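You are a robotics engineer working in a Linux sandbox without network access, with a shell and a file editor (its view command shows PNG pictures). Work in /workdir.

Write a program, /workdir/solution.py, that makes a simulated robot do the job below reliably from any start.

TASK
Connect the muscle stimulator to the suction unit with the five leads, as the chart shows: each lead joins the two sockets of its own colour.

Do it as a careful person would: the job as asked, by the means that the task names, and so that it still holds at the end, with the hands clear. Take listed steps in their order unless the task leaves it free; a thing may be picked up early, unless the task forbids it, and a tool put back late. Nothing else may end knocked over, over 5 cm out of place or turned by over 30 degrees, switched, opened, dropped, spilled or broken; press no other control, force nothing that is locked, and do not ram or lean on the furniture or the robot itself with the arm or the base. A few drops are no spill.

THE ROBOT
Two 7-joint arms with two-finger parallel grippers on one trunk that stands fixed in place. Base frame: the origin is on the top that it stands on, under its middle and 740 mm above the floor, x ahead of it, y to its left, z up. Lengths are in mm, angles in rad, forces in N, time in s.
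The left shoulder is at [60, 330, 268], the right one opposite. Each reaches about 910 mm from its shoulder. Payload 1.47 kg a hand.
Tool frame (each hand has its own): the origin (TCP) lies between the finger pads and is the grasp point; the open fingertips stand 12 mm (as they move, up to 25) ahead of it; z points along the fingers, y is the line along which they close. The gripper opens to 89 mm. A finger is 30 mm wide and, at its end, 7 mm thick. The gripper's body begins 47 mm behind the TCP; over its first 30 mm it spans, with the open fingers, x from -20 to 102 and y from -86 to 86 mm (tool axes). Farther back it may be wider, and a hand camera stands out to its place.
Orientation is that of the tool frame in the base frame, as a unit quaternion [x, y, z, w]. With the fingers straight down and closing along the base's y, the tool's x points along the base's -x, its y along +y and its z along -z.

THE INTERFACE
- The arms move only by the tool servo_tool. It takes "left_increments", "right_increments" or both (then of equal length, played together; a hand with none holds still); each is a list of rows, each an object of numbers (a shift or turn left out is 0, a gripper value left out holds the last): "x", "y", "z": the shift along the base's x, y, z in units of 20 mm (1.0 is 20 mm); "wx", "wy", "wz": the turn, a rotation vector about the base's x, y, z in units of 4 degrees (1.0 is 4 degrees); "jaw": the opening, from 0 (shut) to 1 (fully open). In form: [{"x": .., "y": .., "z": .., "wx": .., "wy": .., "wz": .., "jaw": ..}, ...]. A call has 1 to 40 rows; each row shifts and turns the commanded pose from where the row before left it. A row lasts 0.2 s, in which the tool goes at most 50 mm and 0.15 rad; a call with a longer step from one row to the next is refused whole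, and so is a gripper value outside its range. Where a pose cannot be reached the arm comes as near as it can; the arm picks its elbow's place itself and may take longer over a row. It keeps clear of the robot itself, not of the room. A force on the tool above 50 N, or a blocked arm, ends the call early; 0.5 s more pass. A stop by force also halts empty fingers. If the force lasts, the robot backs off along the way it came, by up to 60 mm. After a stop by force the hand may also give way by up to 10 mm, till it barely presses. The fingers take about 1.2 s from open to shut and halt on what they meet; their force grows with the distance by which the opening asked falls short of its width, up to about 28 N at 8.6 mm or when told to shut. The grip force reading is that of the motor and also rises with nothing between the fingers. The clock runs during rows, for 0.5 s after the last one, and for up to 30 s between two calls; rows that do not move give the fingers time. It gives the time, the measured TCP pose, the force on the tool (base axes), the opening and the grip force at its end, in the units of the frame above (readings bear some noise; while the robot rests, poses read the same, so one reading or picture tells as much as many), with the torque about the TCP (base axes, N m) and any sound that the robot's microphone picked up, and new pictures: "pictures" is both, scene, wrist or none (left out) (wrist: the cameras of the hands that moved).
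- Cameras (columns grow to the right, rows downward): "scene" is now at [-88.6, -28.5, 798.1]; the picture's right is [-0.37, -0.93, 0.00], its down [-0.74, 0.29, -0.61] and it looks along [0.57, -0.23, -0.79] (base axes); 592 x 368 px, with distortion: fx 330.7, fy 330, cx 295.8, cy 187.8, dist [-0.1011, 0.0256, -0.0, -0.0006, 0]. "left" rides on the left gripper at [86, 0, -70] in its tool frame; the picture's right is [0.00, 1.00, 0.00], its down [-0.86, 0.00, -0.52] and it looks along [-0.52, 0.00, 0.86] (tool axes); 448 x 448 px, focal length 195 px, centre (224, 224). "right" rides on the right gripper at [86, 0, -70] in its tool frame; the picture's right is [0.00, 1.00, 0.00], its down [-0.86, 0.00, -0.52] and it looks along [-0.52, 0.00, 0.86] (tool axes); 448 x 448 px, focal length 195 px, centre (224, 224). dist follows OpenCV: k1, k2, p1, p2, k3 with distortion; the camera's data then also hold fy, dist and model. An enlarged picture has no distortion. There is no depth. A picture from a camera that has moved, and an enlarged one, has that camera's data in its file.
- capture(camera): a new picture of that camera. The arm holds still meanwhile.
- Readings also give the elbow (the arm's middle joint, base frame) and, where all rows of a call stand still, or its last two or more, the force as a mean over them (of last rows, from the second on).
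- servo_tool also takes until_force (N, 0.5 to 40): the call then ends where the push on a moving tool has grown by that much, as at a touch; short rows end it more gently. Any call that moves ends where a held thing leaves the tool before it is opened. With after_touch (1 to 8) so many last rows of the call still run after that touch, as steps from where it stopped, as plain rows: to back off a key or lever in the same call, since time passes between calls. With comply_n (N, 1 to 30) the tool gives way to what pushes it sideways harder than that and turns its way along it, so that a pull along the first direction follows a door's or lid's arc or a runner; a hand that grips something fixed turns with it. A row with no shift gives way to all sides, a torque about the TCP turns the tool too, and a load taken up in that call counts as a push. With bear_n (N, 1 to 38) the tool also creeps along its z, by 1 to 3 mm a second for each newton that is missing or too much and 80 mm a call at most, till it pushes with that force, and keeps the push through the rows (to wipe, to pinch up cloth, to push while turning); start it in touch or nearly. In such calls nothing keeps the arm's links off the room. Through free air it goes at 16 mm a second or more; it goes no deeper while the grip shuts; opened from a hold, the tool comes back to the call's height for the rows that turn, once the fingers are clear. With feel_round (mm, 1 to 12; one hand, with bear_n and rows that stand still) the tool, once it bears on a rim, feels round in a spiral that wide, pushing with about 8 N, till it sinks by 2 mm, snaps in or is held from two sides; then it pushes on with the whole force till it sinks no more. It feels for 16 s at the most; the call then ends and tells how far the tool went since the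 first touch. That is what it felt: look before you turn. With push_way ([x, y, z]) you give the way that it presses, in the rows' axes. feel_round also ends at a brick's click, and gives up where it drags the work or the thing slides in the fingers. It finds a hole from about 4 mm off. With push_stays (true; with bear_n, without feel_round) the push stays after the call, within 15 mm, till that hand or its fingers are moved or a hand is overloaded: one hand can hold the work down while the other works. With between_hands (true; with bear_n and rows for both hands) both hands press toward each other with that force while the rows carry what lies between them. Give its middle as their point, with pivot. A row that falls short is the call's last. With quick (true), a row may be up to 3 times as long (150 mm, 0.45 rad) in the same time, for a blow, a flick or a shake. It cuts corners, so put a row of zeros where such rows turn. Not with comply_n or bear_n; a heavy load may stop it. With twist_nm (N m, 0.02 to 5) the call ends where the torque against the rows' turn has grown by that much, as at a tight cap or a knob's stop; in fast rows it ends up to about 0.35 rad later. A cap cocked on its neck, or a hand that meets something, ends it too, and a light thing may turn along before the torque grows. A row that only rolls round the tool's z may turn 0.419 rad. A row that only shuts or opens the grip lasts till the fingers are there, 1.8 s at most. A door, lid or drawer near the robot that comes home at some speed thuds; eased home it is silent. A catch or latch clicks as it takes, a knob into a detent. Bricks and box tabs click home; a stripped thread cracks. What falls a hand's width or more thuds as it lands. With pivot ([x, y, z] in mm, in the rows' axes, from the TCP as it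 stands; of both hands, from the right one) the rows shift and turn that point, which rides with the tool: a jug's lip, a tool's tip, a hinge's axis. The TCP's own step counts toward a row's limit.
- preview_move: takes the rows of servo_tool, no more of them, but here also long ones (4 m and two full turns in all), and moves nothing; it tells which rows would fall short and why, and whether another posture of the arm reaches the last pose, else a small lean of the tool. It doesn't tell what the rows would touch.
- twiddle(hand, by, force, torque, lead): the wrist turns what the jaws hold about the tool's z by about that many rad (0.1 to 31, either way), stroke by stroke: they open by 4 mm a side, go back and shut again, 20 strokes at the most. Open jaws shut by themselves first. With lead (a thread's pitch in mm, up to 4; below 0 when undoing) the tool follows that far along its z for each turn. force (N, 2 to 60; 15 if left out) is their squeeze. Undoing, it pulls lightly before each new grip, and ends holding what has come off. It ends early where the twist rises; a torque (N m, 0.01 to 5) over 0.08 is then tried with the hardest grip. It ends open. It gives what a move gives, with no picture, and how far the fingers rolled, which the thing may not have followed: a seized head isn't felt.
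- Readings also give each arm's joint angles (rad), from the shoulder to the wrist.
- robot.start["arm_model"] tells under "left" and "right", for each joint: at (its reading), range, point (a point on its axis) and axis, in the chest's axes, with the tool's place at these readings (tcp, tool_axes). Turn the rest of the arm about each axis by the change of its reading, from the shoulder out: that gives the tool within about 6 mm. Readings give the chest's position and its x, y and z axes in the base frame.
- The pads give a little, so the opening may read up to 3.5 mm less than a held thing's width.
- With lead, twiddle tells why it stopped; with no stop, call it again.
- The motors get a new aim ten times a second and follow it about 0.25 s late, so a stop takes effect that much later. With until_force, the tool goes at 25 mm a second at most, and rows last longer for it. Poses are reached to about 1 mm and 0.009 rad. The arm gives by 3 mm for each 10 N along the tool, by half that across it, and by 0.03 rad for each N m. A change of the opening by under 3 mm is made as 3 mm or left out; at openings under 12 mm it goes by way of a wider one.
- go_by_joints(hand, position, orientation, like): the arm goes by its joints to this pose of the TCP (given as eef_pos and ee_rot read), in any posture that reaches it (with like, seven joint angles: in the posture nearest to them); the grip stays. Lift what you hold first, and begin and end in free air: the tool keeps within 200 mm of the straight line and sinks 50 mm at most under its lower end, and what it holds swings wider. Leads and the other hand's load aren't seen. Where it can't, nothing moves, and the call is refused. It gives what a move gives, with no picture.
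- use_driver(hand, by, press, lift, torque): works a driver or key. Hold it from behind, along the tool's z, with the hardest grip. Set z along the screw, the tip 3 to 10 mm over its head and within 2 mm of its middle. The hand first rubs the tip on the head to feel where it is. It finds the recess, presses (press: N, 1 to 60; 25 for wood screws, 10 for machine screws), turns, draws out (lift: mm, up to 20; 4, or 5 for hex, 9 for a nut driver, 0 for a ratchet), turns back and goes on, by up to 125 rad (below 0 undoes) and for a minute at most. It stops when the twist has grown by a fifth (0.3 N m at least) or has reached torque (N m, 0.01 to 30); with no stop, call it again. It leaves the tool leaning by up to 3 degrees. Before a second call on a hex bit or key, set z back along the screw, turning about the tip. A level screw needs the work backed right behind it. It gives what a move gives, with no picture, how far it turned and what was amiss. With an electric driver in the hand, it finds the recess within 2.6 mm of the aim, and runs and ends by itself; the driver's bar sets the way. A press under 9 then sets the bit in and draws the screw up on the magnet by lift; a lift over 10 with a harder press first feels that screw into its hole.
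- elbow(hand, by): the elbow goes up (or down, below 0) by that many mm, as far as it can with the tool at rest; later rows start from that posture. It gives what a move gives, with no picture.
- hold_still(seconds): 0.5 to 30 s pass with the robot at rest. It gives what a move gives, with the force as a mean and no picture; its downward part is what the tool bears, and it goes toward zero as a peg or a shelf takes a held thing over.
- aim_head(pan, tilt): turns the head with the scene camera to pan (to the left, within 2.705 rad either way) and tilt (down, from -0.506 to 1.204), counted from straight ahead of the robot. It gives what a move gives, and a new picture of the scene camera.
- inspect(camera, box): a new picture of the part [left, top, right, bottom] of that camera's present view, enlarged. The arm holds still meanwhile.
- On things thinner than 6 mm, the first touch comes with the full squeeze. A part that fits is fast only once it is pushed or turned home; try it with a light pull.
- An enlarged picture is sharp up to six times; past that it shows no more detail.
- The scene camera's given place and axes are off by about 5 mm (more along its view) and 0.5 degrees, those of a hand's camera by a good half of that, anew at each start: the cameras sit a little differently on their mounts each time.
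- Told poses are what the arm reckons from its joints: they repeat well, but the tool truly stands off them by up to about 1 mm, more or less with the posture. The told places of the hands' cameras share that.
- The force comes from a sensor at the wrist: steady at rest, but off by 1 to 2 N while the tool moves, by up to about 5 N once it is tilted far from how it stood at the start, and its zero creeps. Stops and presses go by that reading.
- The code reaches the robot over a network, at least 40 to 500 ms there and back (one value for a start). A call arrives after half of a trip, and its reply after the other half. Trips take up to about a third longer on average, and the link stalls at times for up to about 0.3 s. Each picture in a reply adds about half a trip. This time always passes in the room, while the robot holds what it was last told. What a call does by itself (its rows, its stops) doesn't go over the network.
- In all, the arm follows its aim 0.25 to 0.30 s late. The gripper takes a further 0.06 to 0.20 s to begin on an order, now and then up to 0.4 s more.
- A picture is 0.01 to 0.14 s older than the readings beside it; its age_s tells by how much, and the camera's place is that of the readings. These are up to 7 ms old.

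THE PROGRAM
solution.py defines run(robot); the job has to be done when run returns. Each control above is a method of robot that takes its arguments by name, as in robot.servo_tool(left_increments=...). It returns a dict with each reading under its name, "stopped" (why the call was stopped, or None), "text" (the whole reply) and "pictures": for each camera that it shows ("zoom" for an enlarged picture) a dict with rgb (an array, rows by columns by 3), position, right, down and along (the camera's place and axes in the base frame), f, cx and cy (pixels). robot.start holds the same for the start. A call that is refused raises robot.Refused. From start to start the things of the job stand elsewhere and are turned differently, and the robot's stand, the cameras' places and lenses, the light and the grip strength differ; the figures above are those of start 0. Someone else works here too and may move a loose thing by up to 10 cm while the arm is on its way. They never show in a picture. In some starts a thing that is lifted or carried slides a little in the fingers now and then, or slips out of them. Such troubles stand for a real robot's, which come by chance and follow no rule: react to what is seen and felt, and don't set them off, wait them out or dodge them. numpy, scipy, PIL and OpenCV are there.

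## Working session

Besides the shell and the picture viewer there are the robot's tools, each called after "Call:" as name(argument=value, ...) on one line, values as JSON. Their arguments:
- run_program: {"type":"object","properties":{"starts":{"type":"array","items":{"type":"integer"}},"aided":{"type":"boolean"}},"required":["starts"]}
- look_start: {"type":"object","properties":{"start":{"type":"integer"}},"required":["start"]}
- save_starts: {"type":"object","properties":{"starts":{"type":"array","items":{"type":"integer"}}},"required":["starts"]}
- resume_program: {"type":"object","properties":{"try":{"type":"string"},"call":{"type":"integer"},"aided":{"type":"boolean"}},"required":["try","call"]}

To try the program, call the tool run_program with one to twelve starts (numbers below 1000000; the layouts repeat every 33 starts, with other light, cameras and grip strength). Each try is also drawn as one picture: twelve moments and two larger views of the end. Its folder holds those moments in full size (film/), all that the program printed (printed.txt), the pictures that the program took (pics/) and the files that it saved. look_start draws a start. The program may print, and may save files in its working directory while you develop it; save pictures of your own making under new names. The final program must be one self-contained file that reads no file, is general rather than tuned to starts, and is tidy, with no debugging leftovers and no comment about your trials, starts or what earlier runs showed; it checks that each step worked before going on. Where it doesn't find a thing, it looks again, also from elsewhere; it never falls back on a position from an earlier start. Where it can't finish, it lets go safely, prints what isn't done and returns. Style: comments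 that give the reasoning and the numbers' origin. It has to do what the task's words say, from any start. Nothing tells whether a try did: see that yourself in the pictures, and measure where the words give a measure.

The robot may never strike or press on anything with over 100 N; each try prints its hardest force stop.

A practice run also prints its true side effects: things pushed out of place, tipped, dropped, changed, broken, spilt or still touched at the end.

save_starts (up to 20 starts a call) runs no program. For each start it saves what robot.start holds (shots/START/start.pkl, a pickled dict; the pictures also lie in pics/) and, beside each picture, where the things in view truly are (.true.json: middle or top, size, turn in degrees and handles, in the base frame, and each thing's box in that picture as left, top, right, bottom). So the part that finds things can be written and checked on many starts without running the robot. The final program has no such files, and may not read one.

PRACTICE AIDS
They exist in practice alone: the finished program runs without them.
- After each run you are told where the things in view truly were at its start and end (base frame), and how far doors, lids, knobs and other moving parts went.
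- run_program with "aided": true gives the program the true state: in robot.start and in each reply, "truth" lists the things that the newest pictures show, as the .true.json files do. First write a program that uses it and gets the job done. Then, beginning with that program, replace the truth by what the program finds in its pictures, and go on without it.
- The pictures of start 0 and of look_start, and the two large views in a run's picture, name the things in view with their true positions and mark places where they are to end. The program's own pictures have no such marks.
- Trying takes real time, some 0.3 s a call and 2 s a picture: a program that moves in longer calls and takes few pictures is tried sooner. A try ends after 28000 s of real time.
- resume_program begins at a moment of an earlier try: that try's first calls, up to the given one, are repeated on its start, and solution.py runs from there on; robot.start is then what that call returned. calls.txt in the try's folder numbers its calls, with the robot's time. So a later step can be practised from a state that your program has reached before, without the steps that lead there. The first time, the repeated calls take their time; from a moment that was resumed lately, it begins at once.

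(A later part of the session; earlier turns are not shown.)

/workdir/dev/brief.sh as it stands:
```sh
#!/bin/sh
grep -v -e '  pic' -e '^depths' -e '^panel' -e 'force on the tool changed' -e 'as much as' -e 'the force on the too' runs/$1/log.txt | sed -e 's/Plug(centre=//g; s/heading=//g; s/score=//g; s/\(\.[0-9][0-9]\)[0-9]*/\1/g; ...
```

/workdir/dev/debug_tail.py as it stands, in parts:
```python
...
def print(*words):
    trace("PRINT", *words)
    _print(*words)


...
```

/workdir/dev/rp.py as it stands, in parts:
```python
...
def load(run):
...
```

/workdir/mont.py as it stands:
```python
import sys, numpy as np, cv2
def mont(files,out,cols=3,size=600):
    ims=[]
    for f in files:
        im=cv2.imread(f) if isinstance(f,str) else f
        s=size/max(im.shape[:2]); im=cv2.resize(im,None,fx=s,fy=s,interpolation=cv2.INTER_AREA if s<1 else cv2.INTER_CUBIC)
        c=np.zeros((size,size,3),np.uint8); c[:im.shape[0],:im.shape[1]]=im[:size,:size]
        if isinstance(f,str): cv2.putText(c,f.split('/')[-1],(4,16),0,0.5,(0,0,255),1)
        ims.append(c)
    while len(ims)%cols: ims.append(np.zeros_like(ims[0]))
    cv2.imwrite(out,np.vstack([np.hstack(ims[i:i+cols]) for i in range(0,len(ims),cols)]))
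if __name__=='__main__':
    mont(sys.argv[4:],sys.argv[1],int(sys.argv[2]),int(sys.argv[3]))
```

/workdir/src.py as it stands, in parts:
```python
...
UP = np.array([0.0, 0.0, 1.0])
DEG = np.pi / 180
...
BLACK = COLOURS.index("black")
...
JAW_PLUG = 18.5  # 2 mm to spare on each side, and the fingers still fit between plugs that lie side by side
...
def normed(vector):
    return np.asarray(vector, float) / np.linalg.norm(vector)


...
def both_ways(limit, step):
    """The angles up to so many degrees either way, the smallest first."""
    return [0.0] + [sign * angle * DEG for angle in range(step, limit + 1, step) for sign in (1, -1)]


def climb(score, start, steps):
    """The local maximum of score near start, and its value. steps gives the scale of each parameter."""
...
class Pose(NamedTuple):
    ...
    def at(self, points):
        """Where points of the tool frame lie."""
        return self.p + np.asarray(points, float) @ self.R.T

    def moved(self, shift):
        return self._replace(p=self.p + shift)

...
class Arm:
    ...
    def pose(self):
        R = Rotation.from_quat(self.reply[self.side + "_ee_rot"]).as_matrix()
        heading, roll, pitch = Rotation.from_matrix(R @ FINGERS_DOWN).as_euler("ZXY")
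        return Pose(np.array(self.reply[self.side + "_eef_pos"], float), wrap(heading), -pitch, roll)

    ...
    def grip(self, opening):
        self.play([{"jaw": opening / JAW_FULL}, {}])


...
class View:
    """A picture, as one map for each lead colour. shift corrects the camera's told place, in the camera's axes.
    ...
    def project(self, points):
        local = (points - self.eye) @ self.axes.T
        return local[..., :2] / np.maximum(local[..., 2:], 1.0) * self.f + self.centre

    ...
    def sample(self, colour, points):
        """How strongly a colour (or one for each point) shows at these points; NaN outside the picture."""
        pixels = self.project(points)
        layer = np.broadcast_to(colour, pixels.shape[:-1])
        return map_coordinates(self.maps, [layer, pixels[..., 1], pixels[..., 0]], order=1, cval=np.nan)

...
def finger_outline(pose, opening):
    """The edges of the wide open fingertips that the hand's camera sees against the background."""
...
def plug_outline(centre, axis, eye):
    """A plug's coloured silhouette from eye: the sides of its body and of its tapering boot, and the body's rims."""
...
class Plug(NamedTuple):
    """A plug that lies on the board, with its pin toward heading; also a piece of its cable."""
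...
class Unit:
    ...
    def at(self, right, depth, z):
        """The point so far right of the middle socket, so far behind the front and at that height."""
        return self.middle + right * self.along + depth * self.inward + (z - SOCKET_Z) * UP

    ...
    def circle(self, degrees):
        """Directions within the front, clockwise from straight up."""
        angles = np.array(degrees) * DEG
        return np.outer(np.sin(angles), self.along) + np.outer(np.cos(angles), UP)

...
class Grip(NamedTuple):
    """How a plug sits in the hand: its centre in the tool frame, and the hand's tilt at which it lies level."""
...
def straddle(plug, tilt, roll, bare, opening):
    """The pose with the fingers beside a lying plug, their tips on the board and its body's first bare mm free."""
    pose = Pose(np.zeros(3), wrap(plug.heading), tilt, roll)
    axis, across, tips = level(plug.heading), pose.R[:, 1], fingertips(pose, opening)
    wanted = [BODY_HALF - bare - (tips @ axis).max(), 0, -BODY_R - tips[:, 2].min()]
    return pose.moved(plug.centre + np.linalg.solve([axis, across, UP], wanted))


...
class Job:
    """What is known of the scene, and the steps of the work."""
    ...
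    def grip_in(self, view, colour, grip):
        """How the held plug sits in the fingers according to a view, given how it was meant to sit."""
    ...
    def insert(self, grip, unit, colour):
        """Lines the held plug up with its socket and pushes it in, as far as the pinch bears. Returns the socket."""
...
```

Call:
resume_program(try="032_start1016", call=138)

```text
start 1016: the program ran to its end; ended at 245 s after 1 calls; force stops 0; side effects: es stim is still touched; es black a is still touched; picture: runs/036_start1016/film.png
truly, at the start (base frame, mm): red lead middle [503.0, -341.0, 13.0]; red plug middle [276.0, -371.0, 17.0], turned 98.0 degrees; red plug middle [730.0, -310.0, 17.0], turned 98.0 degrees; yellow lead middle [494.0, -280.0, 13.0]; yellow plug middle [268.0, -309.0, 17.0], turned 98.0 degrees; yellow plug middle [721.0, -249.0, 17.0], turned -83.0 degrees; blue lead middle [507.0, -372.0, 13.0]; blue plug middle [280.0, -401.0, 17.0], turned -87.0 degrees; blue plug middle [734.0, -341.0, 17.0], turned -83.0 degrees; green lead middle [491.0, -248.0, 13.0]; green plug middle [264.0, -279.0, 17.0], turned 98.0 degrees; green plug middle [717.0, -219.0, 17.0], turned -83.0 degrees; black lead middle [498.0, -309.0, 13.0]; black plug middle [272.0, -340.0, 17.0], turned -114.0 degrees; black plug middle [726.0, -280.0, 17.0], turned -84.0 degrees; muscle stimulator middle [350.0, -178.0, 59.0], turned 8.0 degrees
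truly, at the end (base frame, mm): red lead middle [500.0, -358.0, 20.0]; red plug middle [300.0, -370.0, 17.0], turned 86.0 degrees; red plug middle [575.0, -219.0, 50.0], turned -105.0 degrees; yellow lead middle [495.0, -280.0, 13.0]; yellow plug middle [269.0, -310.0, 17.0], turned 98.0 degrees; yellow plug middle [723.0, -250.0, 17.0], turned -85.0 degrees; blue lead middle [522.0, -317.0, 27.0]; blue plug middle [361.0, -247.0, 50.0], turned 93.0 degrees; green lead middle [492.0, -248.0, 13.0]; green plug middle [265.0, -279.0, 17.0], turned 98.0 degrees; black lead middle [514.0, -319.0, 17.0]; black plug middle [448.0, -239.0, 51.0], turned 109.0 degrees; black plug middle [710.0, -286.0, 17.0], turned -81.0 degrees; electrotherapy board middle [493.0, -251.0, 5.0], turned 7.0 degrees; muscle stimulator middle [352.0, -179.0, 59.0], turned 8.0 degrees; wiring chart middle [452.0, 27.0, 133.0], turned 6.0 degrees
244.3 None None
right_eef_pos [448.5, -244.8, 64.3]
right_contact_force [1.6, -45.7, 3.1]
right_width 13.5
left_eef_pos [433.9, -123.7, 119.5]
left_contact_force [-9.8, 13.0, 32.5]
```

Call:
resume_program(try="032_start1016", call=139)

```text
start 1016: the program ran to its end; ended at 246 s after 1 calls; force stops 1, the hardest at 53 N; side effects: es black a is still touched; picture: runs/037_start1016/film.png
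truly, at the start (base frame, mm): red lead middle [503.0, -341.0, 13.0]; red plug middle [276.0, -371.0, 17.0], turned 98.0 degrees; red plug middle [730.0, -310.0, 17.0], turned 98.0 degrees; yellow lead middle [494.0, -280.0, 13.0]; yellow plug middle [268.0, -309.0, 17.0], turned 98.0 degrees; yellow plug middle [721.0, -249.0, 17.0], turned -83.0 degrees; blue lead middle [507.0, -372.0, 13.0]; blue plug middle [280.0, -401.0, 17.0], turned -87.0 degrees; blue plug middle [734.0, -341.0, 17.0], turned -83.0 degrees; green lead middle [491.0, -248.0, 13.0]; green plug middle [264.0, -279.0, 17.0], turned 98.0 degrees; green plug middle [717.0, -219.0, 17.0], turned -83.0 degrees; black lead middle [498.0, -309.0, 13.0]; black plug middle [272.0, -340.0, 17.0], turned -114.0 degrees; black plug middle [726.0, -280.0, 17.0], turned -84.0 degrees; muscle stimulator middle [350.0, -178.0, 59.0], turned 8.0 degrees
truly, at the end (base frame, mm): red lead middle [500.0, -358.0, 20.0]; red plug middle [300.0, -370.0, 17.0], turned 87.0 degrees; red plug middle [575.0, -219.0, 50.0], turned -105.0 degrees; yellow lead middle [495.0, -280.0, 13.0]; yellow plug middle [269.0, -310.0, 17.0], turned 98.0 degrees; yellow plug middle [723.0, -250.0, 17.0], turned -84.0 degrees; blue lead middle [522.0, -317.0, 27.0]; blue plug middle [362.0, -246.0, 50.0], turned 93.0 degrees; green lead middle [492.0, -248.0, 13.0]; green plug middle [265.0, -279.0, 17.0], turned 98.0 degrees; black lead middle [514.0, -319.0, 17.0]; black plug middle [448.0, -239.0, 51.0], turned 109.0 degrees; black plug middle [710.0, -286.0, 17.0], turned -81.0 degrees; electrotherapy board middle [493.0, -251.0, 5.0], turned 7.0 degrees; muscle stimulator middle [352.0, -178.0, 59.0], turned 8.0 degrees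; wiring chart middle [452.0, 27.0, 133.0], turned 6.0 degrees
245.6 stopped in row 2 (right hand): the force on the tool passed its limit at 53 N (the readings are from after the stop); the commanded pose is now the measured one None
right_eef_pos [448.7, -244.5, 64.1]
right_contact_force [-0.1, -0.2, -0.1]
right_width 13.5
left_eef_pos [433.9, -123.5, 119.6]
left_contact_force [-0.3, 1.1, 2.4]
```

Call:
resume_program(try="032_start1016", call=125)

```text
start 1016: the program ran to its end; ended at 228 s after 1 calls; force stops 0; side effects: es stim is still touched; es black a is still touched; picture: runs/038_start1016/film.png
truly, at the start (base frame, mm): red lead middle [503.0, -341.0, 13.0]; red plug middle [276.0, -371.0, 17.0], turned 98.0 degrees; red plug middle [730.0, -310.0, 17.0], turned 98.0 degrees; yellow lead middle [494.0, -280.0, 13.0]; yellow plug middle [268.0, -309.0, 17.0], turned 98.0 degrees; yellow plug middle [721.0, -249.0, 17.0], turned -83.0 degrees; blue lead middle [507.0, -372.0, 13.0]; blue plug middle [280.0, -401.0, 17.0], turned -87.0 degrees; blue plug middle [734.0, -341.0, 17.0], turned -83.0 degrees; green lead middle [491.0, -248.0, 13.0]; green plug middle [264.0, -279.0, 17.0], turned 98.0 degrees; green plug middle [717.0, -219.0, 17.0], turned -83.0 degrees; black lead middle [498.0, -309.0, 13.0]; black plug middle [272.0, -340.0, 17.0], turned -114.0 degrees; black plug middle [726.0, -280.0, 17.0], turned -84.0 degrees; muscle stimulator middle [350.0, -178.0, 59.0], turned 8.0 degrees
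truly, at the end (base frame, mm): red lead middle [500.0, -359.0, 20.0]; red plug middle [300.0, -370.0, 17.0], turned 87.0 degrees; red plug middle [575.0, -220.0, 50.0], turned -109.0 degrees; yellow lead middle [495.0, -280.0, 13.0]; yellow plug middle [269.0, -310.0, 17.0], turned -83.0 degrees; yellow plug middle [722.0, -250.0, 17.0], turned 98.0 degrees; blue lead middle [522.0, -318.0, 28.0]; blue plug middle [361.0, -248.0, 50.0], turned 94.0 degrees; green lead middle [491.0, -248.0, 13.0]; green plug middle [265.0, -279.0, 17.0], turned -82.0 degrees; black lead middle [519.0, -337.0, 27.0]; black plug middle [452.0, -269.0, 48.0], turned -175.0 degrees; black plug middle [711.0, -293.0, 17.0], turned -81.0 degrees; electrotherapy board middle [492.0, -252.0, 5.0], turned 8.0 degrees; muscle stimulator middle [352.0, -179.0, 59.0], turned 8.0 degrees; wiring chart middle [452.0, 27.0, 133.0], turned 6.0 degrees
227.8 None None
right_eef_pos [453.4, -282.6, 67.9]
right_contact_force [0.2, 0.0, -0.1]
right_width 14.1
left_eef_pos [433.2, -123.9, 119.2]
left_contact_force [-10.3, 11.8, 31.7]
```

Call:
resume_program(try="032_start1016", call=126)

```text
start 1016: the program ran to its end; ended at 230 s after 1 calls; force stops 0; side effects: es stim is still touched; es black a is still touched; picture: runs/039_start1016/film.png
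truly, at the start (base frame, mm): red lead middle [503.0, -341.0, 13.0]; red plug middle [276.0, -371.0, 17.0], turned 98.0 degrees; red plug middle [730.0, -310.0, 17.0], turned 98.0 degrees; yellow lead middle [494.0, -280.0, 13.0]; yellow plug middle [268.0, -309.0, 17.0], turned 98.0 degrees; yellow plug middle [721.0, -249.0, 17.0], turned -83.0 degrees; blue lead middle [507.0, -372.0, 13.0]; blue plug middle [280.0, -401.0, 17.0], turned -87.0 degrees; blue plug middle [734.0, -341.0, 17.0], turned -83.0 degrees; green lead middle [491.0, -248.0, 13.0]; green plug middle [264.0, -279.0, 17.0], turned 98.0 degrees; green plug middle [717.0, -219.0, 17.0], turned -83.0 degrees; black lead middle [498.0, -309.0, 13.0]; black plug middle [272.0, -340.0, 17.0], turned -114.0 degrees; black plug middle [726.0, -280.0, 17.0], turned -84.0 degrees; muscle stimulator middle [350.0, -178.0, 59.0], turned 8.0 degrees
truly, at the end (base frame, mm): red lead middle [500.0, -359.0, 20.0]; red plug middle [300.0, -370.0, 17.0], turned 87.0 degrees; red plug middle [575.0, -220.0, 50.0], turned -108.0 degrees; yellow lead middle [495.0, -280.0, 13.0]; yellow plug middle [269.0, -310.0, 17.0], turned -83.0 degrees; yellow plug middle [723.0, -250.0, 17.0], turned 98.0 degrees; blue lead middle [522.0, -318.0, 28.0]; blue plug middle [361.0, -248.0, 50.0], turned 94.0 degrees; green lead middle [491.0, -248.0, 13.0]; green plug middle [265.0, -279.0, 17.0], turned -82.0 degrees; black lead middle [515.0, -326.0, 21.0]; black plug middle [449.0, -245.0, 48.0], turned 116.0 degrees; black plug middle [711.0, -289.0, 17.0], turned -81.0 degrees; electrotherapy board middle [492.0, -252.0, 5.0], turned 8.0 degrees; muscle stimulator middle [352.0, -179.0, 59.0], turned 8.0 degrees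; wiring chart middle [452.0, 27.0, 133.0], turned 6.0 degrees
229.7 None None
right_eef_pos [451.2, -263.8, 63.7]
right_contact_force [0.3, -6.2, -2.0]
right_width 14.1
left_eef_pos [433.4, -124.1, 119.6]
left_contact_force [-11.2, 13.4, 33.1]
```

```bash
cd /workdir && dev/brief.sh 033_start1016 | awk '/== plug_in 0 black/{f=1} /== plug_in 0 yellow/{f=0} f'; python3 - <<'E'
from PIL import Image
import glob
ns=[38,39,34,35,36,37]
W=Image.new('RGB',(3*400,2*400))
for i,n in enumerate(ns):
    f=sorted(glob.glob('/workdir/runs/%03d_start1016/pics/*zoom.png'%n))[-1]
    W.paste(Image.open(f).resize((400,400)),(i%3*400,i//3*400))
W.save('/workdir/v/a.png')
E
```

```text
== plug_in 0 black 182.90
swing right [-1.02 -1.06 0.83 2.61 0.76 1.51 0.8 ]
occupied {3}
plug [ 273.05 -339.68] 187.99 1.01 near [(([ 272.05, -339.98]), (187.0), (1.00))]
others [([-20., 33.]), ([ -0., -31.])]
grasp [187.47 5. 0. ] 18.50 True
down [-0.25 -0.02 0.94] [0.1 0. 0.1]
shut 14.10 27.60 [-0.2 0.1 0.5]
hold [ 432.9 -122.99 120.89] [ 7.68 0. -20. ]
stopped left stopped in row 18 (l [ 0. -0.3 0.3]
touch [-0.3 -1.81 -1.39]
held [-10.3 12.8 32.5] [ 0.8 -2.11 -1.59] [ 0.64 0.36 0.21 2.01 0.27 0.49 -2.4 ]
in hand [-0.23 -0.41 -0.06] 0.74 0.68
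socket [-0.38 -1.56] 0.69
seat [97.68 5.07 0. ]
 press 0.00 -6.02 [-0.02 -0.7 ] [0. 0.] 0.00
 press -0.10 -2.95 [0.27 0.1 ] [0.01 0. ] 3.00
 press 0.94 -0.48 [-0.06 0.3 ] [-0.53 0.6 ] 6.00
 press 2.97 0.70 [-0.32 0.2 ] [-0.4 0.9] 8.10
 press 4.90 1.35 [-0.01 0.1 ] [ 0.45 -0.1 ] 10.20
 press 8.13 2.62 [-0.28 -0.2 ] [ 1.93 -2.9 ] 13.84
 press 13.84 3.53 [-0.3 0.3] [ 2.37 -0.4 ] 17.78
 press 18.61 4.55 [-0.24 -0. ] [1.83 0.1 ] 21.51
heard snap
 press 17.37 8.74 [-0.6 0.4] [ 1.59 -1. ] 25.19
push True 8.74 17.37 [-0.2 -0.6 1.7]
```

View /workdir/v/a.png

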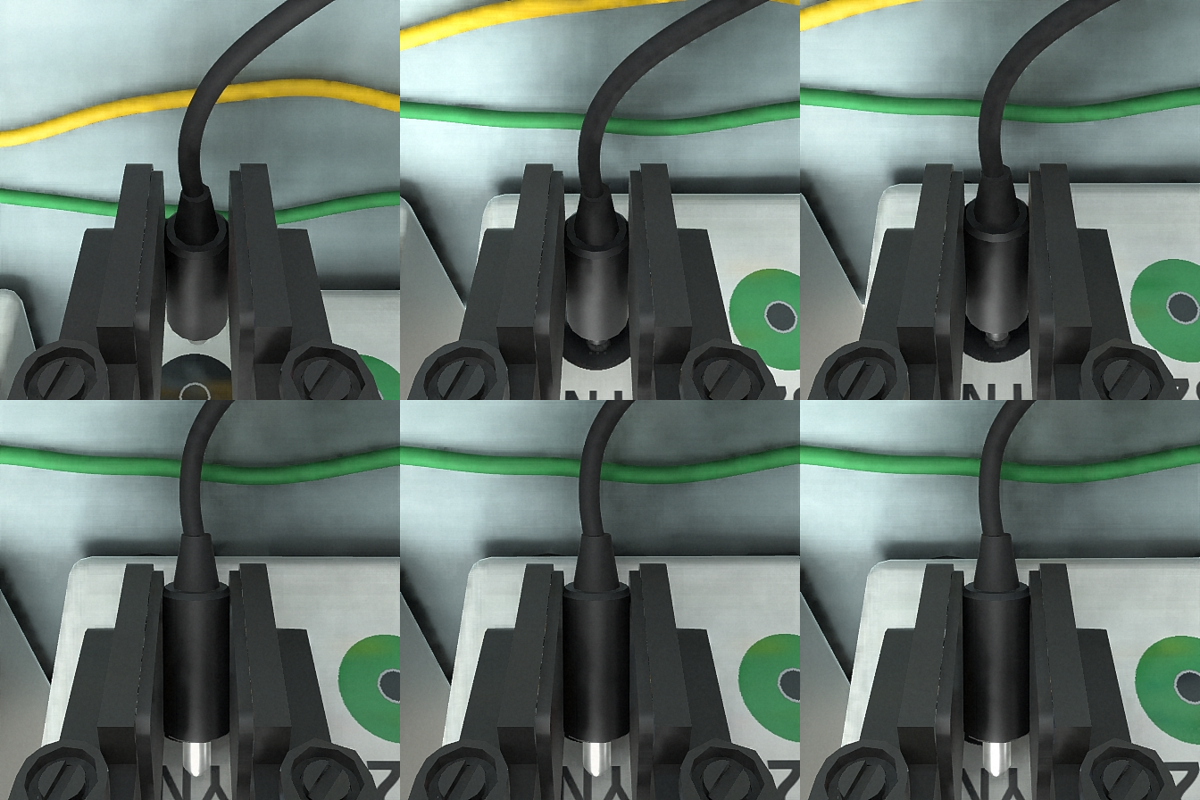

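```bash
cd /workdir && grep -h "in hand" runs/029_*/log.txt runs/030_*/log.txt runs/033_*/log.txt | wc -l; for f in runs/02[4-9]_*/log.txt runs/03[0-3]_*/log.txt; do awk -v f=$f '/^==/{n=$3" "$4} /^grasp/{g=$0} /^in hand/{d=$(NF-1); if (d>5||d<-5) {print f,n,g,$0; w=1}} /^push/{if(w) print "    ",$0; w=0}' $f; done | sed 's/runs.//; s/.log.txt//; s/  */ /g' | cut -c1-170; ls runs | tr '\n' ' ' | sed 's/_start/:/g' | cut -c1-2500; cat dev/t20.py | head -50
```

```text
250
026_start19 in hand [1.19 0.51 1.17] 6.25 0.69
 push False 0.03 17.09 [-0.4 -0.7 -0.3]
027_start202 1 black grasp [40.64 0. 0. ] 18.50 True in hand [-0.5 -0.41 -0.28] 5.23 0.88
 push True 8.11 10.75 [-0.6 -1.6 1.1]
027_start203 1 red grasp [-7.66 0. 0. ] 18.50 True in hand [-0.82 -0.49 -1.23] 6.24 0.72
 push True 9.16 17.46 [ 0.6 -0.9 -0.8]
027_start203 1 yellow grasp [-0.15 0. 0. ] 18.50 True in hand [-0.39 0.18 -0.37] 5.77 0.72
 push True 9.67 12.20 [ 0.5 -0.7 -0.7]
027_start203 1 green grasp [-8.93 0. 0. ] 18.50 True in hand [-0.63 0.55 -0.65] 6.05 0.72
 push True 9.10 12.05 [-1.5 -2.2 -0.3]
027_start204 1 black grasp [33.94 0. 0. ] 18.50 True in hand [-0.56 0.06 -0.31] 5.54 0.70
 push True 7.38 15.06 [-0.2 -1. 1.8]
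027_start204 0 red grasp [171.92 0. 0. ] 18.50 True in hand [-0.36 0.13 -0.41] 5.33 0.69
 push True 7.93 8.03 [-0.6 -0.7 2.7]
027_start206 1 red grasp [9.75 0. 0. ] 18.50 True in hand [-0.3 -0.02 -0.27] 5.37 0.72
 push True 7.82 15.84 [ 0.1 -0.7 -0.2]
027_start206 0 red grasp [179.41 0. 0. ] 18.50 True in hand [-0.62 0.03 -0.71] 5.93 0.69
 push True 7.83 15.08 [-0.7 -4.1 -0.5]
027_start209 0 blue grasp [191.67 0. 0. ] 18.50 True in hand [-0.63 -0.15 -0.72] 5.76 0.71
 push True 6.37 9.52 [-0.3 -0.5 0. ]
027_start209 1 blue grasp [26.61 0. 0. ] 18.50 True in hand [-0.98 -0.47 -0.67] 5.17 0.71
 push True 7.48 14.95 [ 1. -0.8 -1. ]
027_start209 1 red grasp [11.34 0. 0. ] 18.50 True in hand [-1.08 -0.25 -1.3 ] 5.01 0.71
 push True 6.97 9.57 [ 3.6 -0.7 -2.1]
027_start209 0 black grasp [191.61 5. 2. ] 18.50 True in hand [-0.77 0.06 -0.93] 5.33 0.85
 push True 7.52 17.79 [ 0.4 -0.6 -0.3]
027_start209 1 black grasp [39.2 0. 0. ] 18.50 True in hand [-1.29 0.03 -0.23] 5.03 0.85
 push True 7.65 16.45 [ 0.4 -1.7 1.3]
027_start212 1 red grasp [-9.92 0. 0. ] 18.50 True in hand [ 0.03 0.1 -0.07] 6.20 0.73
 push True 9.36 17.64 [ 0.1 -0.8 -0.5]
027_start212 1 yellow grasp [-2.79 0. 0. ] 18.50 True in hand [ 0.03 -0.03 -0.14] 5.91 0.73
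 push True 8.59 9.45 [ 0.3 0. -0.5]
027_start212 1 green grasp [-32.21 0. 0. ] 18.50 True in hand [-0.57 0.09 0.02] 6.05 0.68
 push True 8.83 14.17 [ 0.4 -0.6 -1.3]
027_start217 1 blue grasp [12.9 0. 0. ] 18.50 True in hand [-0.77 0.21 -0.8 ] 5.80 0.74
 push True 8.73 15.30 [ 0.5 -0.8 -0.9]
027_start217 1 red grasp [1.1 0. 0. ] 18.50 True in hand [-0.32 0.08 -0.29] 5.63 0.74
 push True 7.56 8.61 [-0.2 -1.2 0. ]
027_start217 1 green grasp [-12.86 0. 0. ] 18.50 True in hand [-0.82 -0.04 -0.49] 5.44 0.74
 push True 8.17 8.22 [ 0.3 -0.7 -1. ]
027_start217 1 black grasp [25.79 0. 0. ] 18.50 True in hand [-0.68 0.54 -0.52] 5.82 0.89
 push True 8.50 19.72 [ 1.1 -0.7 -1.1]
027_start226 0 green grasp [195.74 0. 0. ] 18.50 True in hand [-0.19 0.08 -0.25] -6.10 0.72
 push False 17.00 28.28 [0.1 0.1 0.1]
027_start226 0 green grasp [80.57 0. 2. ] 18.50 True in hand [-1.25 -0.52 -1.5 ] 13.85 0.65
027_start226 0 green grasp [78.49 0. 2. ] 18.50 True in hand [-1.21 0.16 -1.55] 15.02 0.58
 push False 14.85 0.16 [-0.2 -0.3 -0.3]
027_start226 0 green grasp [108.99 0. 0. ] 18.50 True in hand [-0.45 -0.37 -0.26] 5.99 0.65
 push True 8.75 9.74 [ 1.1 -0.2 -1.9]
027_start227 1 black grasp [35.4 10. 0. ] 18.50 True in hand [-0.81 -0.79 -0.57] 5.12 0.64
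 push True 7.84 20.00 [ 0. -1.5 0.6]
027_start230 0 blue grasp [194.88 0. 0. ] 18.50 True in hand [-0.34 -0.37 -0.21] 5.14 0.70
 push True 7.01 15.61 [ 0.6 -1. 1.3]
027_start230 1 blue grasp [29.31 0. 0. ] 18.50 True in hand [-0.81 0.4 -0.7 ] 5.32 0.73
 push True 8.85 24.02 [ 0.6 -1.3 -0.7]
027_start230 0 black grasp [194.56 0. 2. ] 18.50 True in hand [-0.23 0.11 -0.15] 5.08 0.74
 push True 8.18 20.12 [ 0.8 -0.7 -2.7]
027_start230 0 green grasp [189.81 0. 0. ] 18.50 True in hand [-0.55 0.15 -0.36] 5.64 0.76
 push True 6.54 12.53 [ 1.3 0.1 -2. ]
027_start230 1 green grasp [126.25 10. -8. ] 18.50 True in hand [-1.68 -0.13 -2.26] 18.38 0.54
027_start230 1 green grasp [131.5 10. -10. ] 18.50 True in hand [-1.34 -0.22 -1.98] 16.17 0.38
027_start230 1 black grasp [41.33 0. 0. ] 18.50 True in hand [-0.83 -0.25 -0.43] 5.48 0.91
 push True 6.71 16.12 [ 1.6 0.7 -2.3]
030_start396 1 red grasp [74.1 0. 0. ] 18.50 True in hand [0.96 0.23 0.49] -7.56 0.78
 push True 10.79 33.16 [ 0.6 -0.7 -0.2]
030_start402 1 blue grasp [74.39 0. 0. ] 18.50 True in hand [-0.13 -0.39 -0.29] -7.51 0.82
 push True 10.83 24.68 [-0.2 -1.4 1.2]
030_start402 1 yellow grasp [173.22 0. 0. ] 18.50 True in hand [-1.68 0.38 -1.66] 14.87 0.49
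 push True 11.43 27.86 [ 0.8 -1.3 -0.9]
030_start404 1 blue grasp [69.46 0. 0. ] 18.50 True in hand [-0.11 0.51 -0.4 ] -5.92 0.69
 push False 1.02 13.33 [-0.2 -1.5 -1. ]
030_start407 0 black grasp [50.11 0. 0. ] 18.50 True in hand [-0.56 -0.51 -0.87] 7.84 0.90
 push True 9.37 13.23 [-2.5 -0.8 3. ]
030_start411 1 yellow grasp [148.48 0. 0. ] 18.50 True in hand [-0.95 0.26 -1.2 ] 7.45 0.68
 push True 8.42 19.24 [-1.9 -0.1 0.3]
030_start411 0 green grasp [60.78 0. 0. ] 18.50 True in hand [-1.76 0.29 -2.15] 14.25 0.59
 push True 8.15 16.71 [ 2.7 1.7 -1.5]
030_start415 0 black grasp [167.51 25. 2. ] 18.50 True in hand [-0.27 -0.56 -0.72] 8.38 0.47
 push False -2.89 13.20 [ 0.8 -0.3 -1.3]
030_start419 0 green grasp [59.11 0. 0. ] 18.50 True in hand [-1.06 0.04 -1.2 ] 13.18 0.62
 push True 9.17 23.08 [ 0.1 -0.7 0.1]
030_start423 1 blue grasp [66.6 0. 0. ] 18.50 True in hand [-0.94 0.03 -0.91] -6.01 0.65
 push False 3.09 12.09 [-0.1 -1.2 -0.1]
030_start423 0 green grasp [60.22 0. 0. ] 18.50 True in hand [-0.37 0.11 -0.42] 6.71 0.72
 push True 10.13 27.34 [-2.9 1.1 1.2]
030_start425 0 black grasp [58.83 0. 0. ] 18.50 True in hand [-0.96 -0.1 -0.38] 6.29 0.90
 push True 13.45 23.73 [ 0.3 -0.2 -1.5]
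030_start425 0 green grasp [100.73 0. 0. ] 18.50 True in hand [-2.29 -0.09 -1.55] 9.88 0.64
 push True 9.71 12.88 [ 3.1 0.9 -1.4]
002:1 004:0 005:0 006:0 007:0 008:0 009:0 010:0 011:0 012:1 012:12 012:29 012:32 012:40 012:5 013:0 014:0 015:0 016:0 017:0 017:14 017:29 018:0 019:0 020:0 021:14 021:16 021:19 021:29 021:6 021:9 022:100 022:101 022:102 022:103 022:104 022:105 022:106 022:16 023:29 024:29 025:19 026:19 027:200 027:201 027:202 027:203 027:204 027:206 027:209 027:212 027:217 027:226 027:227 027:230 028:200 029:332 029:333 029:335 029:337 029:340 029:343 029:344 029:351 029:355 029:358 029:359 029:362 030:396 030:397 030:400 030:402 030:404 030:407 030:411 030:415 030:419 030:423 030:425 030:426 031:202 031:204 031:209 031:411 032:1002 032:1004 032:1006 032:1007 032:1008 032:1010 032:1012 032:1014 032:1016 032:1019 032:1021 032:999 033:1016 034:1016 035:1016 036:1016 037:1016 038:1016 039:1016 
import sys; sys.path.insert(0,'/workdir'); sys.path.insert(0,'/workdir/dev')
import glob, pickle
src=open('/workdir/src.py').read().replace('0.7 if colour == BLACK','0.5 if colour == BLACK'); exec(src)
from rp import load
from st import nums
np.set_printoptions(precision=2,suppress=True,linewidth=200)
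rng=np.random.default_rng(0); bad=[]
class R: start=pickle.load(open('shots/0/start.pkl','rb'))
job=Job(R)
for run in sorted(glob.glob('runs/029_*')+glob.glob('runs/030_*')):
    run=run[5:]; pics,shift,L=load(run)
    us=[find_units(View(p,shift))[0] for p in pics if p['label'].startswith('unit')]
    P=[p for p in pics if p['label'].startswith('panel')]
    for p in P[::5]:
        v=View(p,shift); u=min(us,key=lambda u:np.linalg.norm(u.middle-v.eye)); pl,sc=u.fit(v)
        for _ in range(6):
            w=Unit(pl+np.r_[rng.uniform(8,60)*level(rng.uniform(0,7))[:2],rng.normal()*0.1],u.colours); q,s=w.fit(v)
            if np.linalg.norm((q-pl)*[1,1,100])>2: bad.append(s)
    sc={}; name=None
    for l in L:
        if l.startswith('=='): name=l.split()[3]
        if l.startswith('plug'):
            k=nums(l); sc.setdefault(name,[]).append(min(k[3],k[7]) if len(k)>7 else k[3])
    print(run[-3:],'panel %.2f'%min(nums(p['label'])[-1] for p in P),' '.join('%s %.2f'%(k,min(v)) for k,v in sc.items()),'bright %.0f'%np.percentile(P[0]['rgb'].max(2),80))
print(len(bad),np.percentile(bad,[50,90,99,100]))
```

```bash
cd /workdir && cat > dev/t23.py <<'E'
import sys; sys.path.insert(0,'/workdir'); sys.path.insert(0,'/workdir/dev')
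import glob, pickle, json
import src; src.trace=print
from src import *
from rp import load
from st import nums
np.set_printoptions(precision=2,suppress=True,linewidth=200)
S=pickle.load(open('shots/0/start.pkl','rb'))
class R:
    start=S
    class Refused(Exception): pass
job=Job(R)
R0,p0=job.first_pose.R,job.first_pose.p
A0=job.first_view.axes@R0; c0=(job.first_view.eye-p0)@R0
def pose_of(pic):
    A=np.array([pic['right'],pic['down'],pic['along']]); Rm=Rotation.from_matrix(A.T@A0)
    job.right.reply=dict(S,right_eef_pos=np.array(pic['position'])-Rm.as_matrix()@c0,right_ee_rot=Rm.as_quat(),right_width=14)
    return job.right.pose
def pic(f):
    j=json.load(open(f[:-3]+'json')); j['rgb']=cv2.imread(f)[...,::-1].copy(); return j
def nominal(tilt,bare):
    plug=Plug(np.zeros(3),0.0); pose=straddle(plug,tilt,0,bare,JAW_PLUG).moved(0.9*UP)
    return Grip((plug.centre-pose.p)@pose.R,tilt)
if __name__=='__main__':
    _,shift,_=load('033_start1016')
    p=pic('runs/032_start1016/pics/154_zoom.png'); pose=pose_of(p); v=View(p,shift)
    print(pose.p,np.degrees(pose[1:]))
    g=nominal(5*DEG,11); h=job.grip_in(v,BLACK,g); print(g,h)
    im=p['rgb'][...,::-1].copy(); m=cv2.cvtColor(np.clip(v.maps[BLACK]*50,0,255).astype(np.uint8),cv2.COLOR_GRAY2BGR)
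    ims=[cv2.resize(k[0:300,110:340],None,fx=2.5,fy=2.5) for k in (im,m)]
    for gg,col in ((g,(0,255,0)),(h,(0,0,255))):
        for q in v.project(plug_outline(pose.at(gg.centre),pose.R@gg.axis,v.eye)[0]):
            for k in ims: cv2.circle(k,(int((q[0]-110+.5)*2.5),int((q[1]+.5)*2.5)),2,col,-1)
    cv2.imwrite('v/a.png',np.hstack(ims))
E
python3 dev/t23.py
```

```text
[ 453.48 -282.65   68.16] [98.06  5.23  0.09]
in hand [ 2.27 -0.47  2.27] 18.611474286288384 0.6637735792494345
Grip(centre=array([-12.81,   0.  ,  21.35]), tilt=0.08726646259971647) Grip(centre=array([-2.29, -0.47, 15.95]), tilt=np.float64(0.41209796754571054))
```

View /workdir/v/a.png

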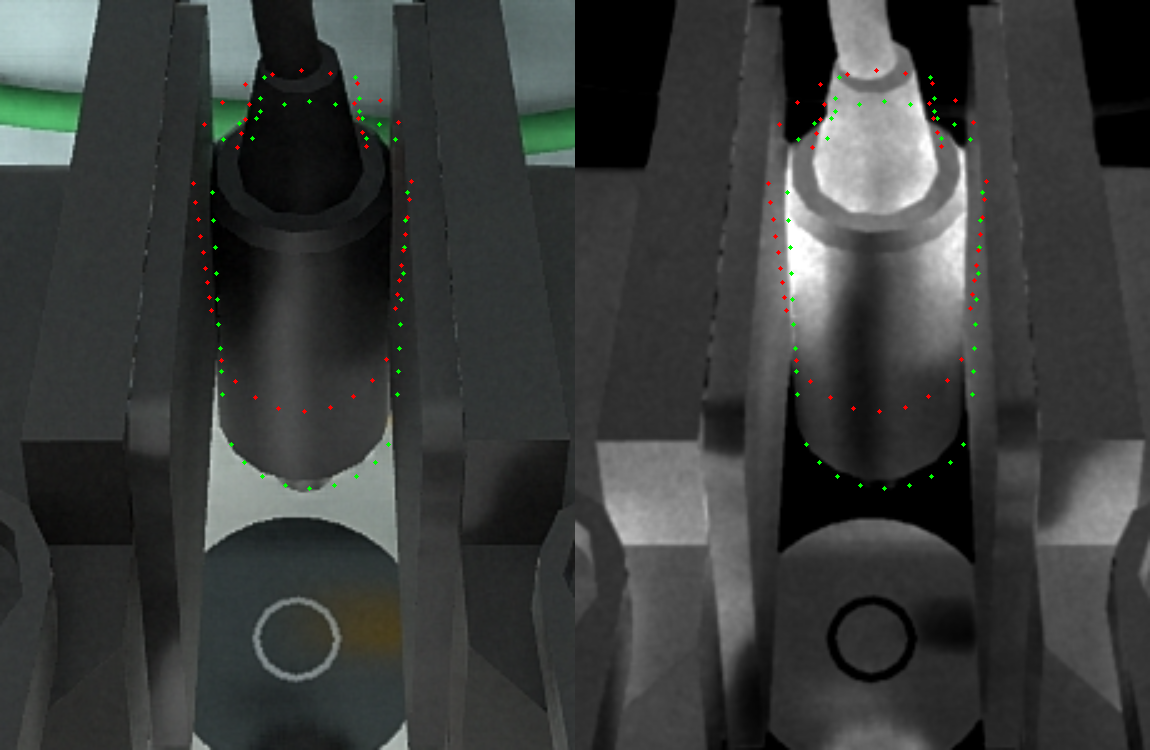

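```bash
cd /workdir && nproc && cat > dev/t24.py <<'E'
"""Collects the in-hand pictures of recent runs into dev/hand.pkl"""
import sys; sys.path.insert(0,'/workdir/dev')
from t23 import *
src.trace=lambda *a:None
from multiprocessing import Pool
def calib(p):
    pose=pose_of(p); view=View(p,np.zeros(3)); points,outward=finger_outline(pose,88.8)
    guesses = np.mgrid[-8:9:2, -8:9:2, -14:15:2].reshape(3, -1).T
    return view.fit(BLACK, lambda k: (points - k @ view.axes, outward), guesses, [0.6, 0.6, 0.6], (2, 1))
def one(run):
    fs=sorted(glob.glob(run+'/pics/*_zoom.png'),key=lambda f:int(f.split('/')[-1].split('_')[0]))
    P=[(f,pic(f)) for f in fs]; f0=json.load(open(run+'/pics/000_right.json'))['f']
    size=lambda p:round(448*f0/p['f'])
    c=[p for f,p in P if size(p)==250]
    if not c: return []
    shift,cs=calib(c[0]); out=[]
    for f,p in P:
        if size(p)!=130: continue
        pose=pose_of(p); v=View(p,shift); tilt=round(pose.tilt/DEG/5)*5*DEG
        cand=[]
        for bare in (4,11) if tilt<12*DEG else (3,):
            g=nominal(tilt,bare)
            col=[np.nanmean(v.sample(c,pose.at(g.centre+np.outer(np.arange(-10,10),g.axis)))) for c in range(4)]
            colour=int(np.argmax(col)) if max(col)>0.3 else 4
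            cand.append((v.match(colour,plug_outline(pose.at(g.centre),pose.R@g.axis,v.eye),1.5),bare,colour))
        s,bare,colour=max(cand); out.append((f,shift,tilt,bare,colour,s))
    print(run,'calib %.2f'%cs,len(out),flush=True)
    return out
if __name__=='__main__':
    runs=sorted(r for k in sys.argv[1:] for r in glob.glob(f'runs/{k}_*'))
    with Pool(4) as p: D=sum(p.map(one,runs),[])
    pickle.dump(D,open('dev/hand.pkl','wb')); print(len(D))
E
python3 dev/t24.py 027 029 030 032 033 | sed 's/runs.//; s/_start/:/; s/calib//' | tr '\n' ';'
cat > dev/t25.py <<'E'
import sys; sys.path.insert(0,'/workdir/dev')
from t23 import *
from multiprocessing import Pool
D=pickle.load(open('dev/hand.pkl','rb'))
def fit(view,colour,grip,pose,wide=True,prior=0):
    ray = normed(pose.at(grip.centre) - view.eye) @ pose.R; Rm=pose.R
    def match(k, blur=2.5):
        trial = Grip(grip.centre + k[:3], grip.tilt + k[3])
        outline = plug_outline(pose.p+Rm@trial.centre, Rm @ trial.axis, view.eye)
        return view.match(colour, outline, blur) - 0.01 * (k[:3] @ ray) ** 2 - prior*abs(k[3])*(blur>2)
    slides = np.outer(np.arange(-8, 9), np.cross(ray, [0, 1, 0]))
    k = max((np.r_[slide, dip] for slide in slides for dip in both_ways(30, 6)), key=match) if wide else np.zeros(4)
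    for blur in (2.5, 1.0):
        k, score = climb(lambda k: match(k, blur), k, blur * np.array([1, 0.3, 1, 0.05]))
    return k[:3]@np.cross(ray,[0,1,0]), k[1], np.degrees(k[3] - np.interp(grip.tilt, [0, 20 * DEG], [3.6 * DEG, 0])), score
def one(d):
    f,shift,tilt,bare,colour,s=d; p=pic(f); pose=pose_of(p); v=View(p,shift); g=nominal(tilt,bare)
    out=[fit(v,colour,g,pose),fit(v,colour,g,pose,wide=False)]
    m=v.maps.copy()
    for cap in (2,1.5,1):
        v.maps=np.minimum(m,cap); out.append(fit(v,colour,g,pose) if colour==4 else out[0])
    return out
if __name__=='__main__':
    with Pool(4) as p: Rr=np.array(p.map(one,D))
    pickle.dump(Rr,open('dev/hand_res.pkl','wb'))
    for d,r in zip(D,Rr):
        if (abs(r[:,2])>6.5).any() or (abs(r[:,0])>1.8).any():
            print(d[0][5:].replace('_start',':').replace('/pics','')[:-9],round(d[2]/DEG),d[3],'RYGBK'[d[4]],'%.2f'%d[5],' | '.join('%.1f %.0f %.2f'%(a[0],a[2],a[3]) for a in (r if d[4]==4 else r[:2])))
    K=np.array([d[4]==4 for d in D])&(abs(Rr[:,0,0])<1.8)&(abs(Rr[:,0,2])<7)
    print(K.sum()); print(Rr[K].mean(0)); print(Rr[K].std(0)); print(Rr[K].min(0))
E
echo; time python3 dev/t25.py
```

```text
2
027:217  0.97 10;029:332  1.00 10;027:204  0.98 10;027:200  1.00 9;027:206  0.94 10;029:333  1.00 10;027:226  1.00 15;027:201  0.95 9;029:335  1.00 10;027:209  0.98 10;027:227  0.90 8;027:202  0.93 10;029:337  0.93 10;027:212  0.99 9;029:340  0.99 10;027:203  1.00 7;029:355  0.96 10;027:230  0.95 20;029:358  0.97 10;029:343  0.98 10;030:396  0.96 10;030:404  0.93 10;029:359  0.93 10;029:344  1.00 10;030:397  0.99 11;030:407  0.95 10;029:362  0.93 10;029:351  0.94 10;030:400  0.99 11;030:411  0.96 10;030:419  1.00 10;032:1002  0.98 10;030:402  0.91 10;030:415  1.00 11;032:1004  1.00 10;030:423  1.00 11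;032:1008  1.00 10;032:1016  0.95 11;032:1019  0.99 0;032:1006  0.95 10;030:425  1.00 10;032:1010  0.95 10;032:1021  0.94 10;032:1007  0.97 10;032:1012  0.92 10;030:426  0.99 10;032:999  0.99 10;033:1016  0.95 10;032:1014  0.97 10;492;
027:200/162 25 3 K 0.48 -5.8 24 0.36 | 0.1 2 0.54 | -6.4 23 0.33 | -5.3 23 0.40 | -5.2 23 0.33
027:201/142 15 3 K 0.72 0.4 3 0.77 | 0.5 3 0.78 | 0.1 1 0.47 | -3.7 -25 0.22 | -3.3 -22 0.20
027:202/139 10 4 K 0.71 0.6 2 0.84 | 0.6 3 0.84 | 0.5 2 0.72 | -0.1 -2 0.48 | -1.0 -7 0.29
027:203/201 20 3 K 0.63 1.2 4 0.70 | 1.1 3 0.71 | 0.8 2 0.40 | 0.4 0 0.31 | -3.2 -24 0.21
027:206/320 0 4 K 0.76 -0.8 2 0.90 | -0.8 2 0.90 | -0.8 2 0.70 | -1.1 -1 0.53 | -2.5 -11 0.27
027:209/314 0 4 K 0.78 0.8 1 0.86 | 0.8 1 0.86 | 0.9 1 0.58 | 0.8 -0 0.42 | -0.6 -11 0.22
027:217/141 25 3 K 0.42 -3.9 24 0.40 | 0.1 5 0.49 | 0.1 5 0.44 | -0.1 4 0.35 | -5.4 24 0.19
027:226/236 0 11 G 0.61 -1.4 -8 0.72 | -1.4 -8 0.72
027:226/254 0 4 G 0.07 1.4 16 0.15 | -6.3 43 0.36
027:226/282 0 4 G 0.55 1.0 11 0.65 | 1.0 10 0.65
027:226/305 0 4 G 0.50 0.8 12 0.59 | 0.7 12 0.59
027:226/326 0 4 G 0.08 0.8 17 0.17 | 2.1 12 0.17
027:226/355 5 4 G 0.58 2.8 3 0.65 | 2.8 3 0.65
027:227/146 0 4 K 0.83 0.4 1 0.85 | 0.4 1 0.85 | 0.5 1 0.71 | 0.4 1 0.56 | -2.6 -25 0.23
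027:230/305 0 11 G 0.00 10.0 6 0.17 | 0.0 38 0.18
027:230/331 0 11 G 0.00 10.3 5 0.24 | -0.3 39 0.29
027:230/360 10 4 G 0.36 0.3 17 0.56 | 0.3 17 0.56
027:230/382 10 11 G 0.32 -2.9 18 0.46 | -2.9 18 0.46
027:230/479 0 11 G 0.00 7.7 -19 0.10 | 0.5 39 0.30
027:230/506 0 4 K -0.19 -4.9 -15 0.10 | -5.0 -16 0.09 | -4.9 -15 0.10 | -5.0 -16 0.10 | -5.0 -16 0.09
027:230/533 0 11 G 0.00 10.8 7 0.21 | -3.4 40 0.20
027:230/568 0 11 G 0.00 10.4 4 0.22 | -1.4 40 0.28
027:230/594 0 11 G 0.00 10.2 4 0.22 | -1.2 39 0.28
027:230/621 0 11 G 0.00 9.9 1 0.23 | 0.9 38 0.23
029:332/150 20 3 K 0.57 0.6 4 0.63 | 0.6 4 0.63 | 0.7 3 0.45 | -5.7 30 0.41 | -5.6 30 0.21
029:333/151 15 3 K 0.74 0.3 4 0.82 | 0.3 3 0.82 | 0.3 3 0.59 | -1.6 -7 0.32 | -1.7 -9 0.28
029:335/149 25 3 K 0.48 -0.1 4 0.57 | -0.1 4 0.57 | -0.7 1 0.40 | -6.2 25 0.32 | -5.3 25 0.27
029:337/212 0 4 Y 0.61 -2.0 -3 0.72 | -2.0 -3 0.72
029:355/080 0 11 K -0.26 7.4 -9 -0.08 | 5.1 37 0.03 | 7.4 -9 -0.08 | 7.4 -9 -0.08 | 8.0 -10 -0.14
029:358/368 5 11 R 0.59 2.0 2 0.61 | 1.7 0 0.61
029:359/346 15 3 K 0.78 0.8 5 0.84 | 0.8 5 0.84 | 0.5 3 0.55 | 0.4 1 0.42 | -1.4 -8 0.26
030:396/156 0 4 R 0.70 -1.2 -7 0.78 | -1.2 -7 0.78
030:396/388 0 4 K 0.74 -0.5 2 0.87 | -0.5 2 0.87 | -0.6 -1 0.62 | -0.4 2 0.46 | -1.8 -10 0.26
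030:397/172 0 11 R 0.24 7.3 -8 0.26 | 0.4 -5 0.28
030:400/048 10 4 B 0.60 1.7 -1 0.66 | 1.8 0 0.66
030:400/170 0 4 K 0.70 2.1 0 0.90 | 2.1 0 0.90 | 2.1 -1 0.78 | 1.9 -3 0.60 | 1.9 -3 0.42
030:400/192 0 11 K 0.23 -3.1 20 0.34 | 0.9 15 0.33 | -2.4 21 0.29 | -2.4 21 0.21 | -8.1 -32 0.08
030:400/420 0 4 K 0.84 0.7 1 0.90 | 0.7 1 0.90 | 0.5 -1 0.72 | 0.5 -1 0.56 | -1.2 -14 0.29
030:400/449 5 11 R 0.60 1.9 0 0.67 | 1.9 0 0.67
030:402/101 0 4 B 0.67 -1.6 -7 0.82 | -1.6 -7 0.82
030:402/249 0 4 Y 0.43 1.7 15 0.49 | 1.9 17 0.49
030:402/353 0 4 G 0.63 2.2 4 0.66 | 2.2 4 0.66
030:402/383 0 11 G 0.57 -1.9 -3 0.65 | -1.4 1 0.66
030:404/140 0 4 B 0.62 2.3 -0 0.71 | 2.3 -0 0.71
030:407/186 0 4 K 0.66 -1.1 8 0.90 | -1.1 8 0.90 | -1.4 5 0.72 | -1.4 5 0.50 | -2.1 2 0.36
030:407/370 0 4 K 0.87 0.3 2 0.89 | 0.3 2 0.89 | 0.3 -0 0.65 | 0.1 -2 0.43 | -1.5 -14 0.23
030:411/241 0 4 Y 0.63 0.3 8 0.68 | 0.3 8 0.68
030:411/319 0 4 G 0.51 2.4 15 0.59 | 2.3 15 0.59
030:415/166 25 3 K 0.41 0.9 9 0.47 | 1.4 5 0.52 | -1.5 0 0.25 | 0.5 -1 0.21 | -0.5 -5 0.21
030:415/212 0 4 K 0.20 6.8 36 0.31 | 2.9 18 0.28 | 5.0 38 0.37 | 5.6 36 0.13 | -4.1 -17 0.05
030:419/322 0 4 G 0.53 1.8 13 0.62 | 1.8 13 0.62
030:419/354 0 4 G 0.66 -1.8 -1 0.74 | -1.8 -1 0.74
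030:423/211 0 11 R 0.21 9.3 35 0.27 | 1.7 -17 0.16
030:423/379 0 4 G 0.62 -1.7 8 0.72 | -1.7 8 0.72
030:425/179 0 4 K 0.66 -0.0 7 0.89 | 0.0 7 0.89 | 0.1 6 0.72 | 0.0 6 0.56 | -0.0 5 0.40
030:425/246 10 4 Y 0.57 -2.3 -2 0.70 | -1.9 1 0.70
030:425/325 0 4 G 0.52 0.2 7 0.63 | 0.3 7 0.63
030:425/355 5 11 G 0.55 -1.8 2 0.70 | -1.8 2 0.70
032:1004/156 25 3 K 0.52 0.2 0 0.58 | 0.2 0 0.58 | -4.1 25 0.42 | -3.0 -18 0.29 | -3.2 -21 0.27
032:1010/150 5 11 K 0.60 1.3 4 0.62 | 1.3 4 0.62 | 0.8 1 0.41 | 0.3 -2 0.35 | -0.3 -7 0.27
032:1016/154 5 11 K 0.61 -3.2 17 0.69 | -0.6 1 0.71 | -0.6 1 0.47 | -0.7 -0 0.37 | -0.7 -0 0.35
032:1016/201 0 4 K 0.59 -2.3 6 0.88 | -2.3 6 0.88 | -2.3 6 0.74 | -2.3 6 0.54 | -2.4 6 0.38
033:1016/150 5 11 K 0.64 -3.0 18 0.68 | -0.1 1 0.68 | -0.2 0 0.45 | -0.2 -1 0.36 | -0.2 -1 0.34
84
[[ 0.2  -0.08  2.48  0.8 ]
 [ 0.19 -0.07  2.44  0.8 ]
 [ 0.06 -0.02  1.55  0.57]
 [-0.29 -0.    0.05  0.43]
 [-0.57  0.02 -2.17  0.34]]
[[0.57 0.23 1.19 0.11]
 [0.58 0.24 1.2  0.11]
 [0.72 0.29 2.9  0.11]
 [1.16 0.31 5.81 0.08]
 [1.16 0.29 7.28 0.05]]
[[ -1.37  -0.53  -0.     0.52]
 [ -1.38  -0.54  -0.09   0.52]
 [ -4.15  -0.55  -2.4    0.38]
 [ -6.21  -0.65 -24.71   0.22]
 [ -5.61  -0.59 -25.04   0.2 ]]
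real	0m40.708s
user	1m17.638s
sys	0m2.277s
```

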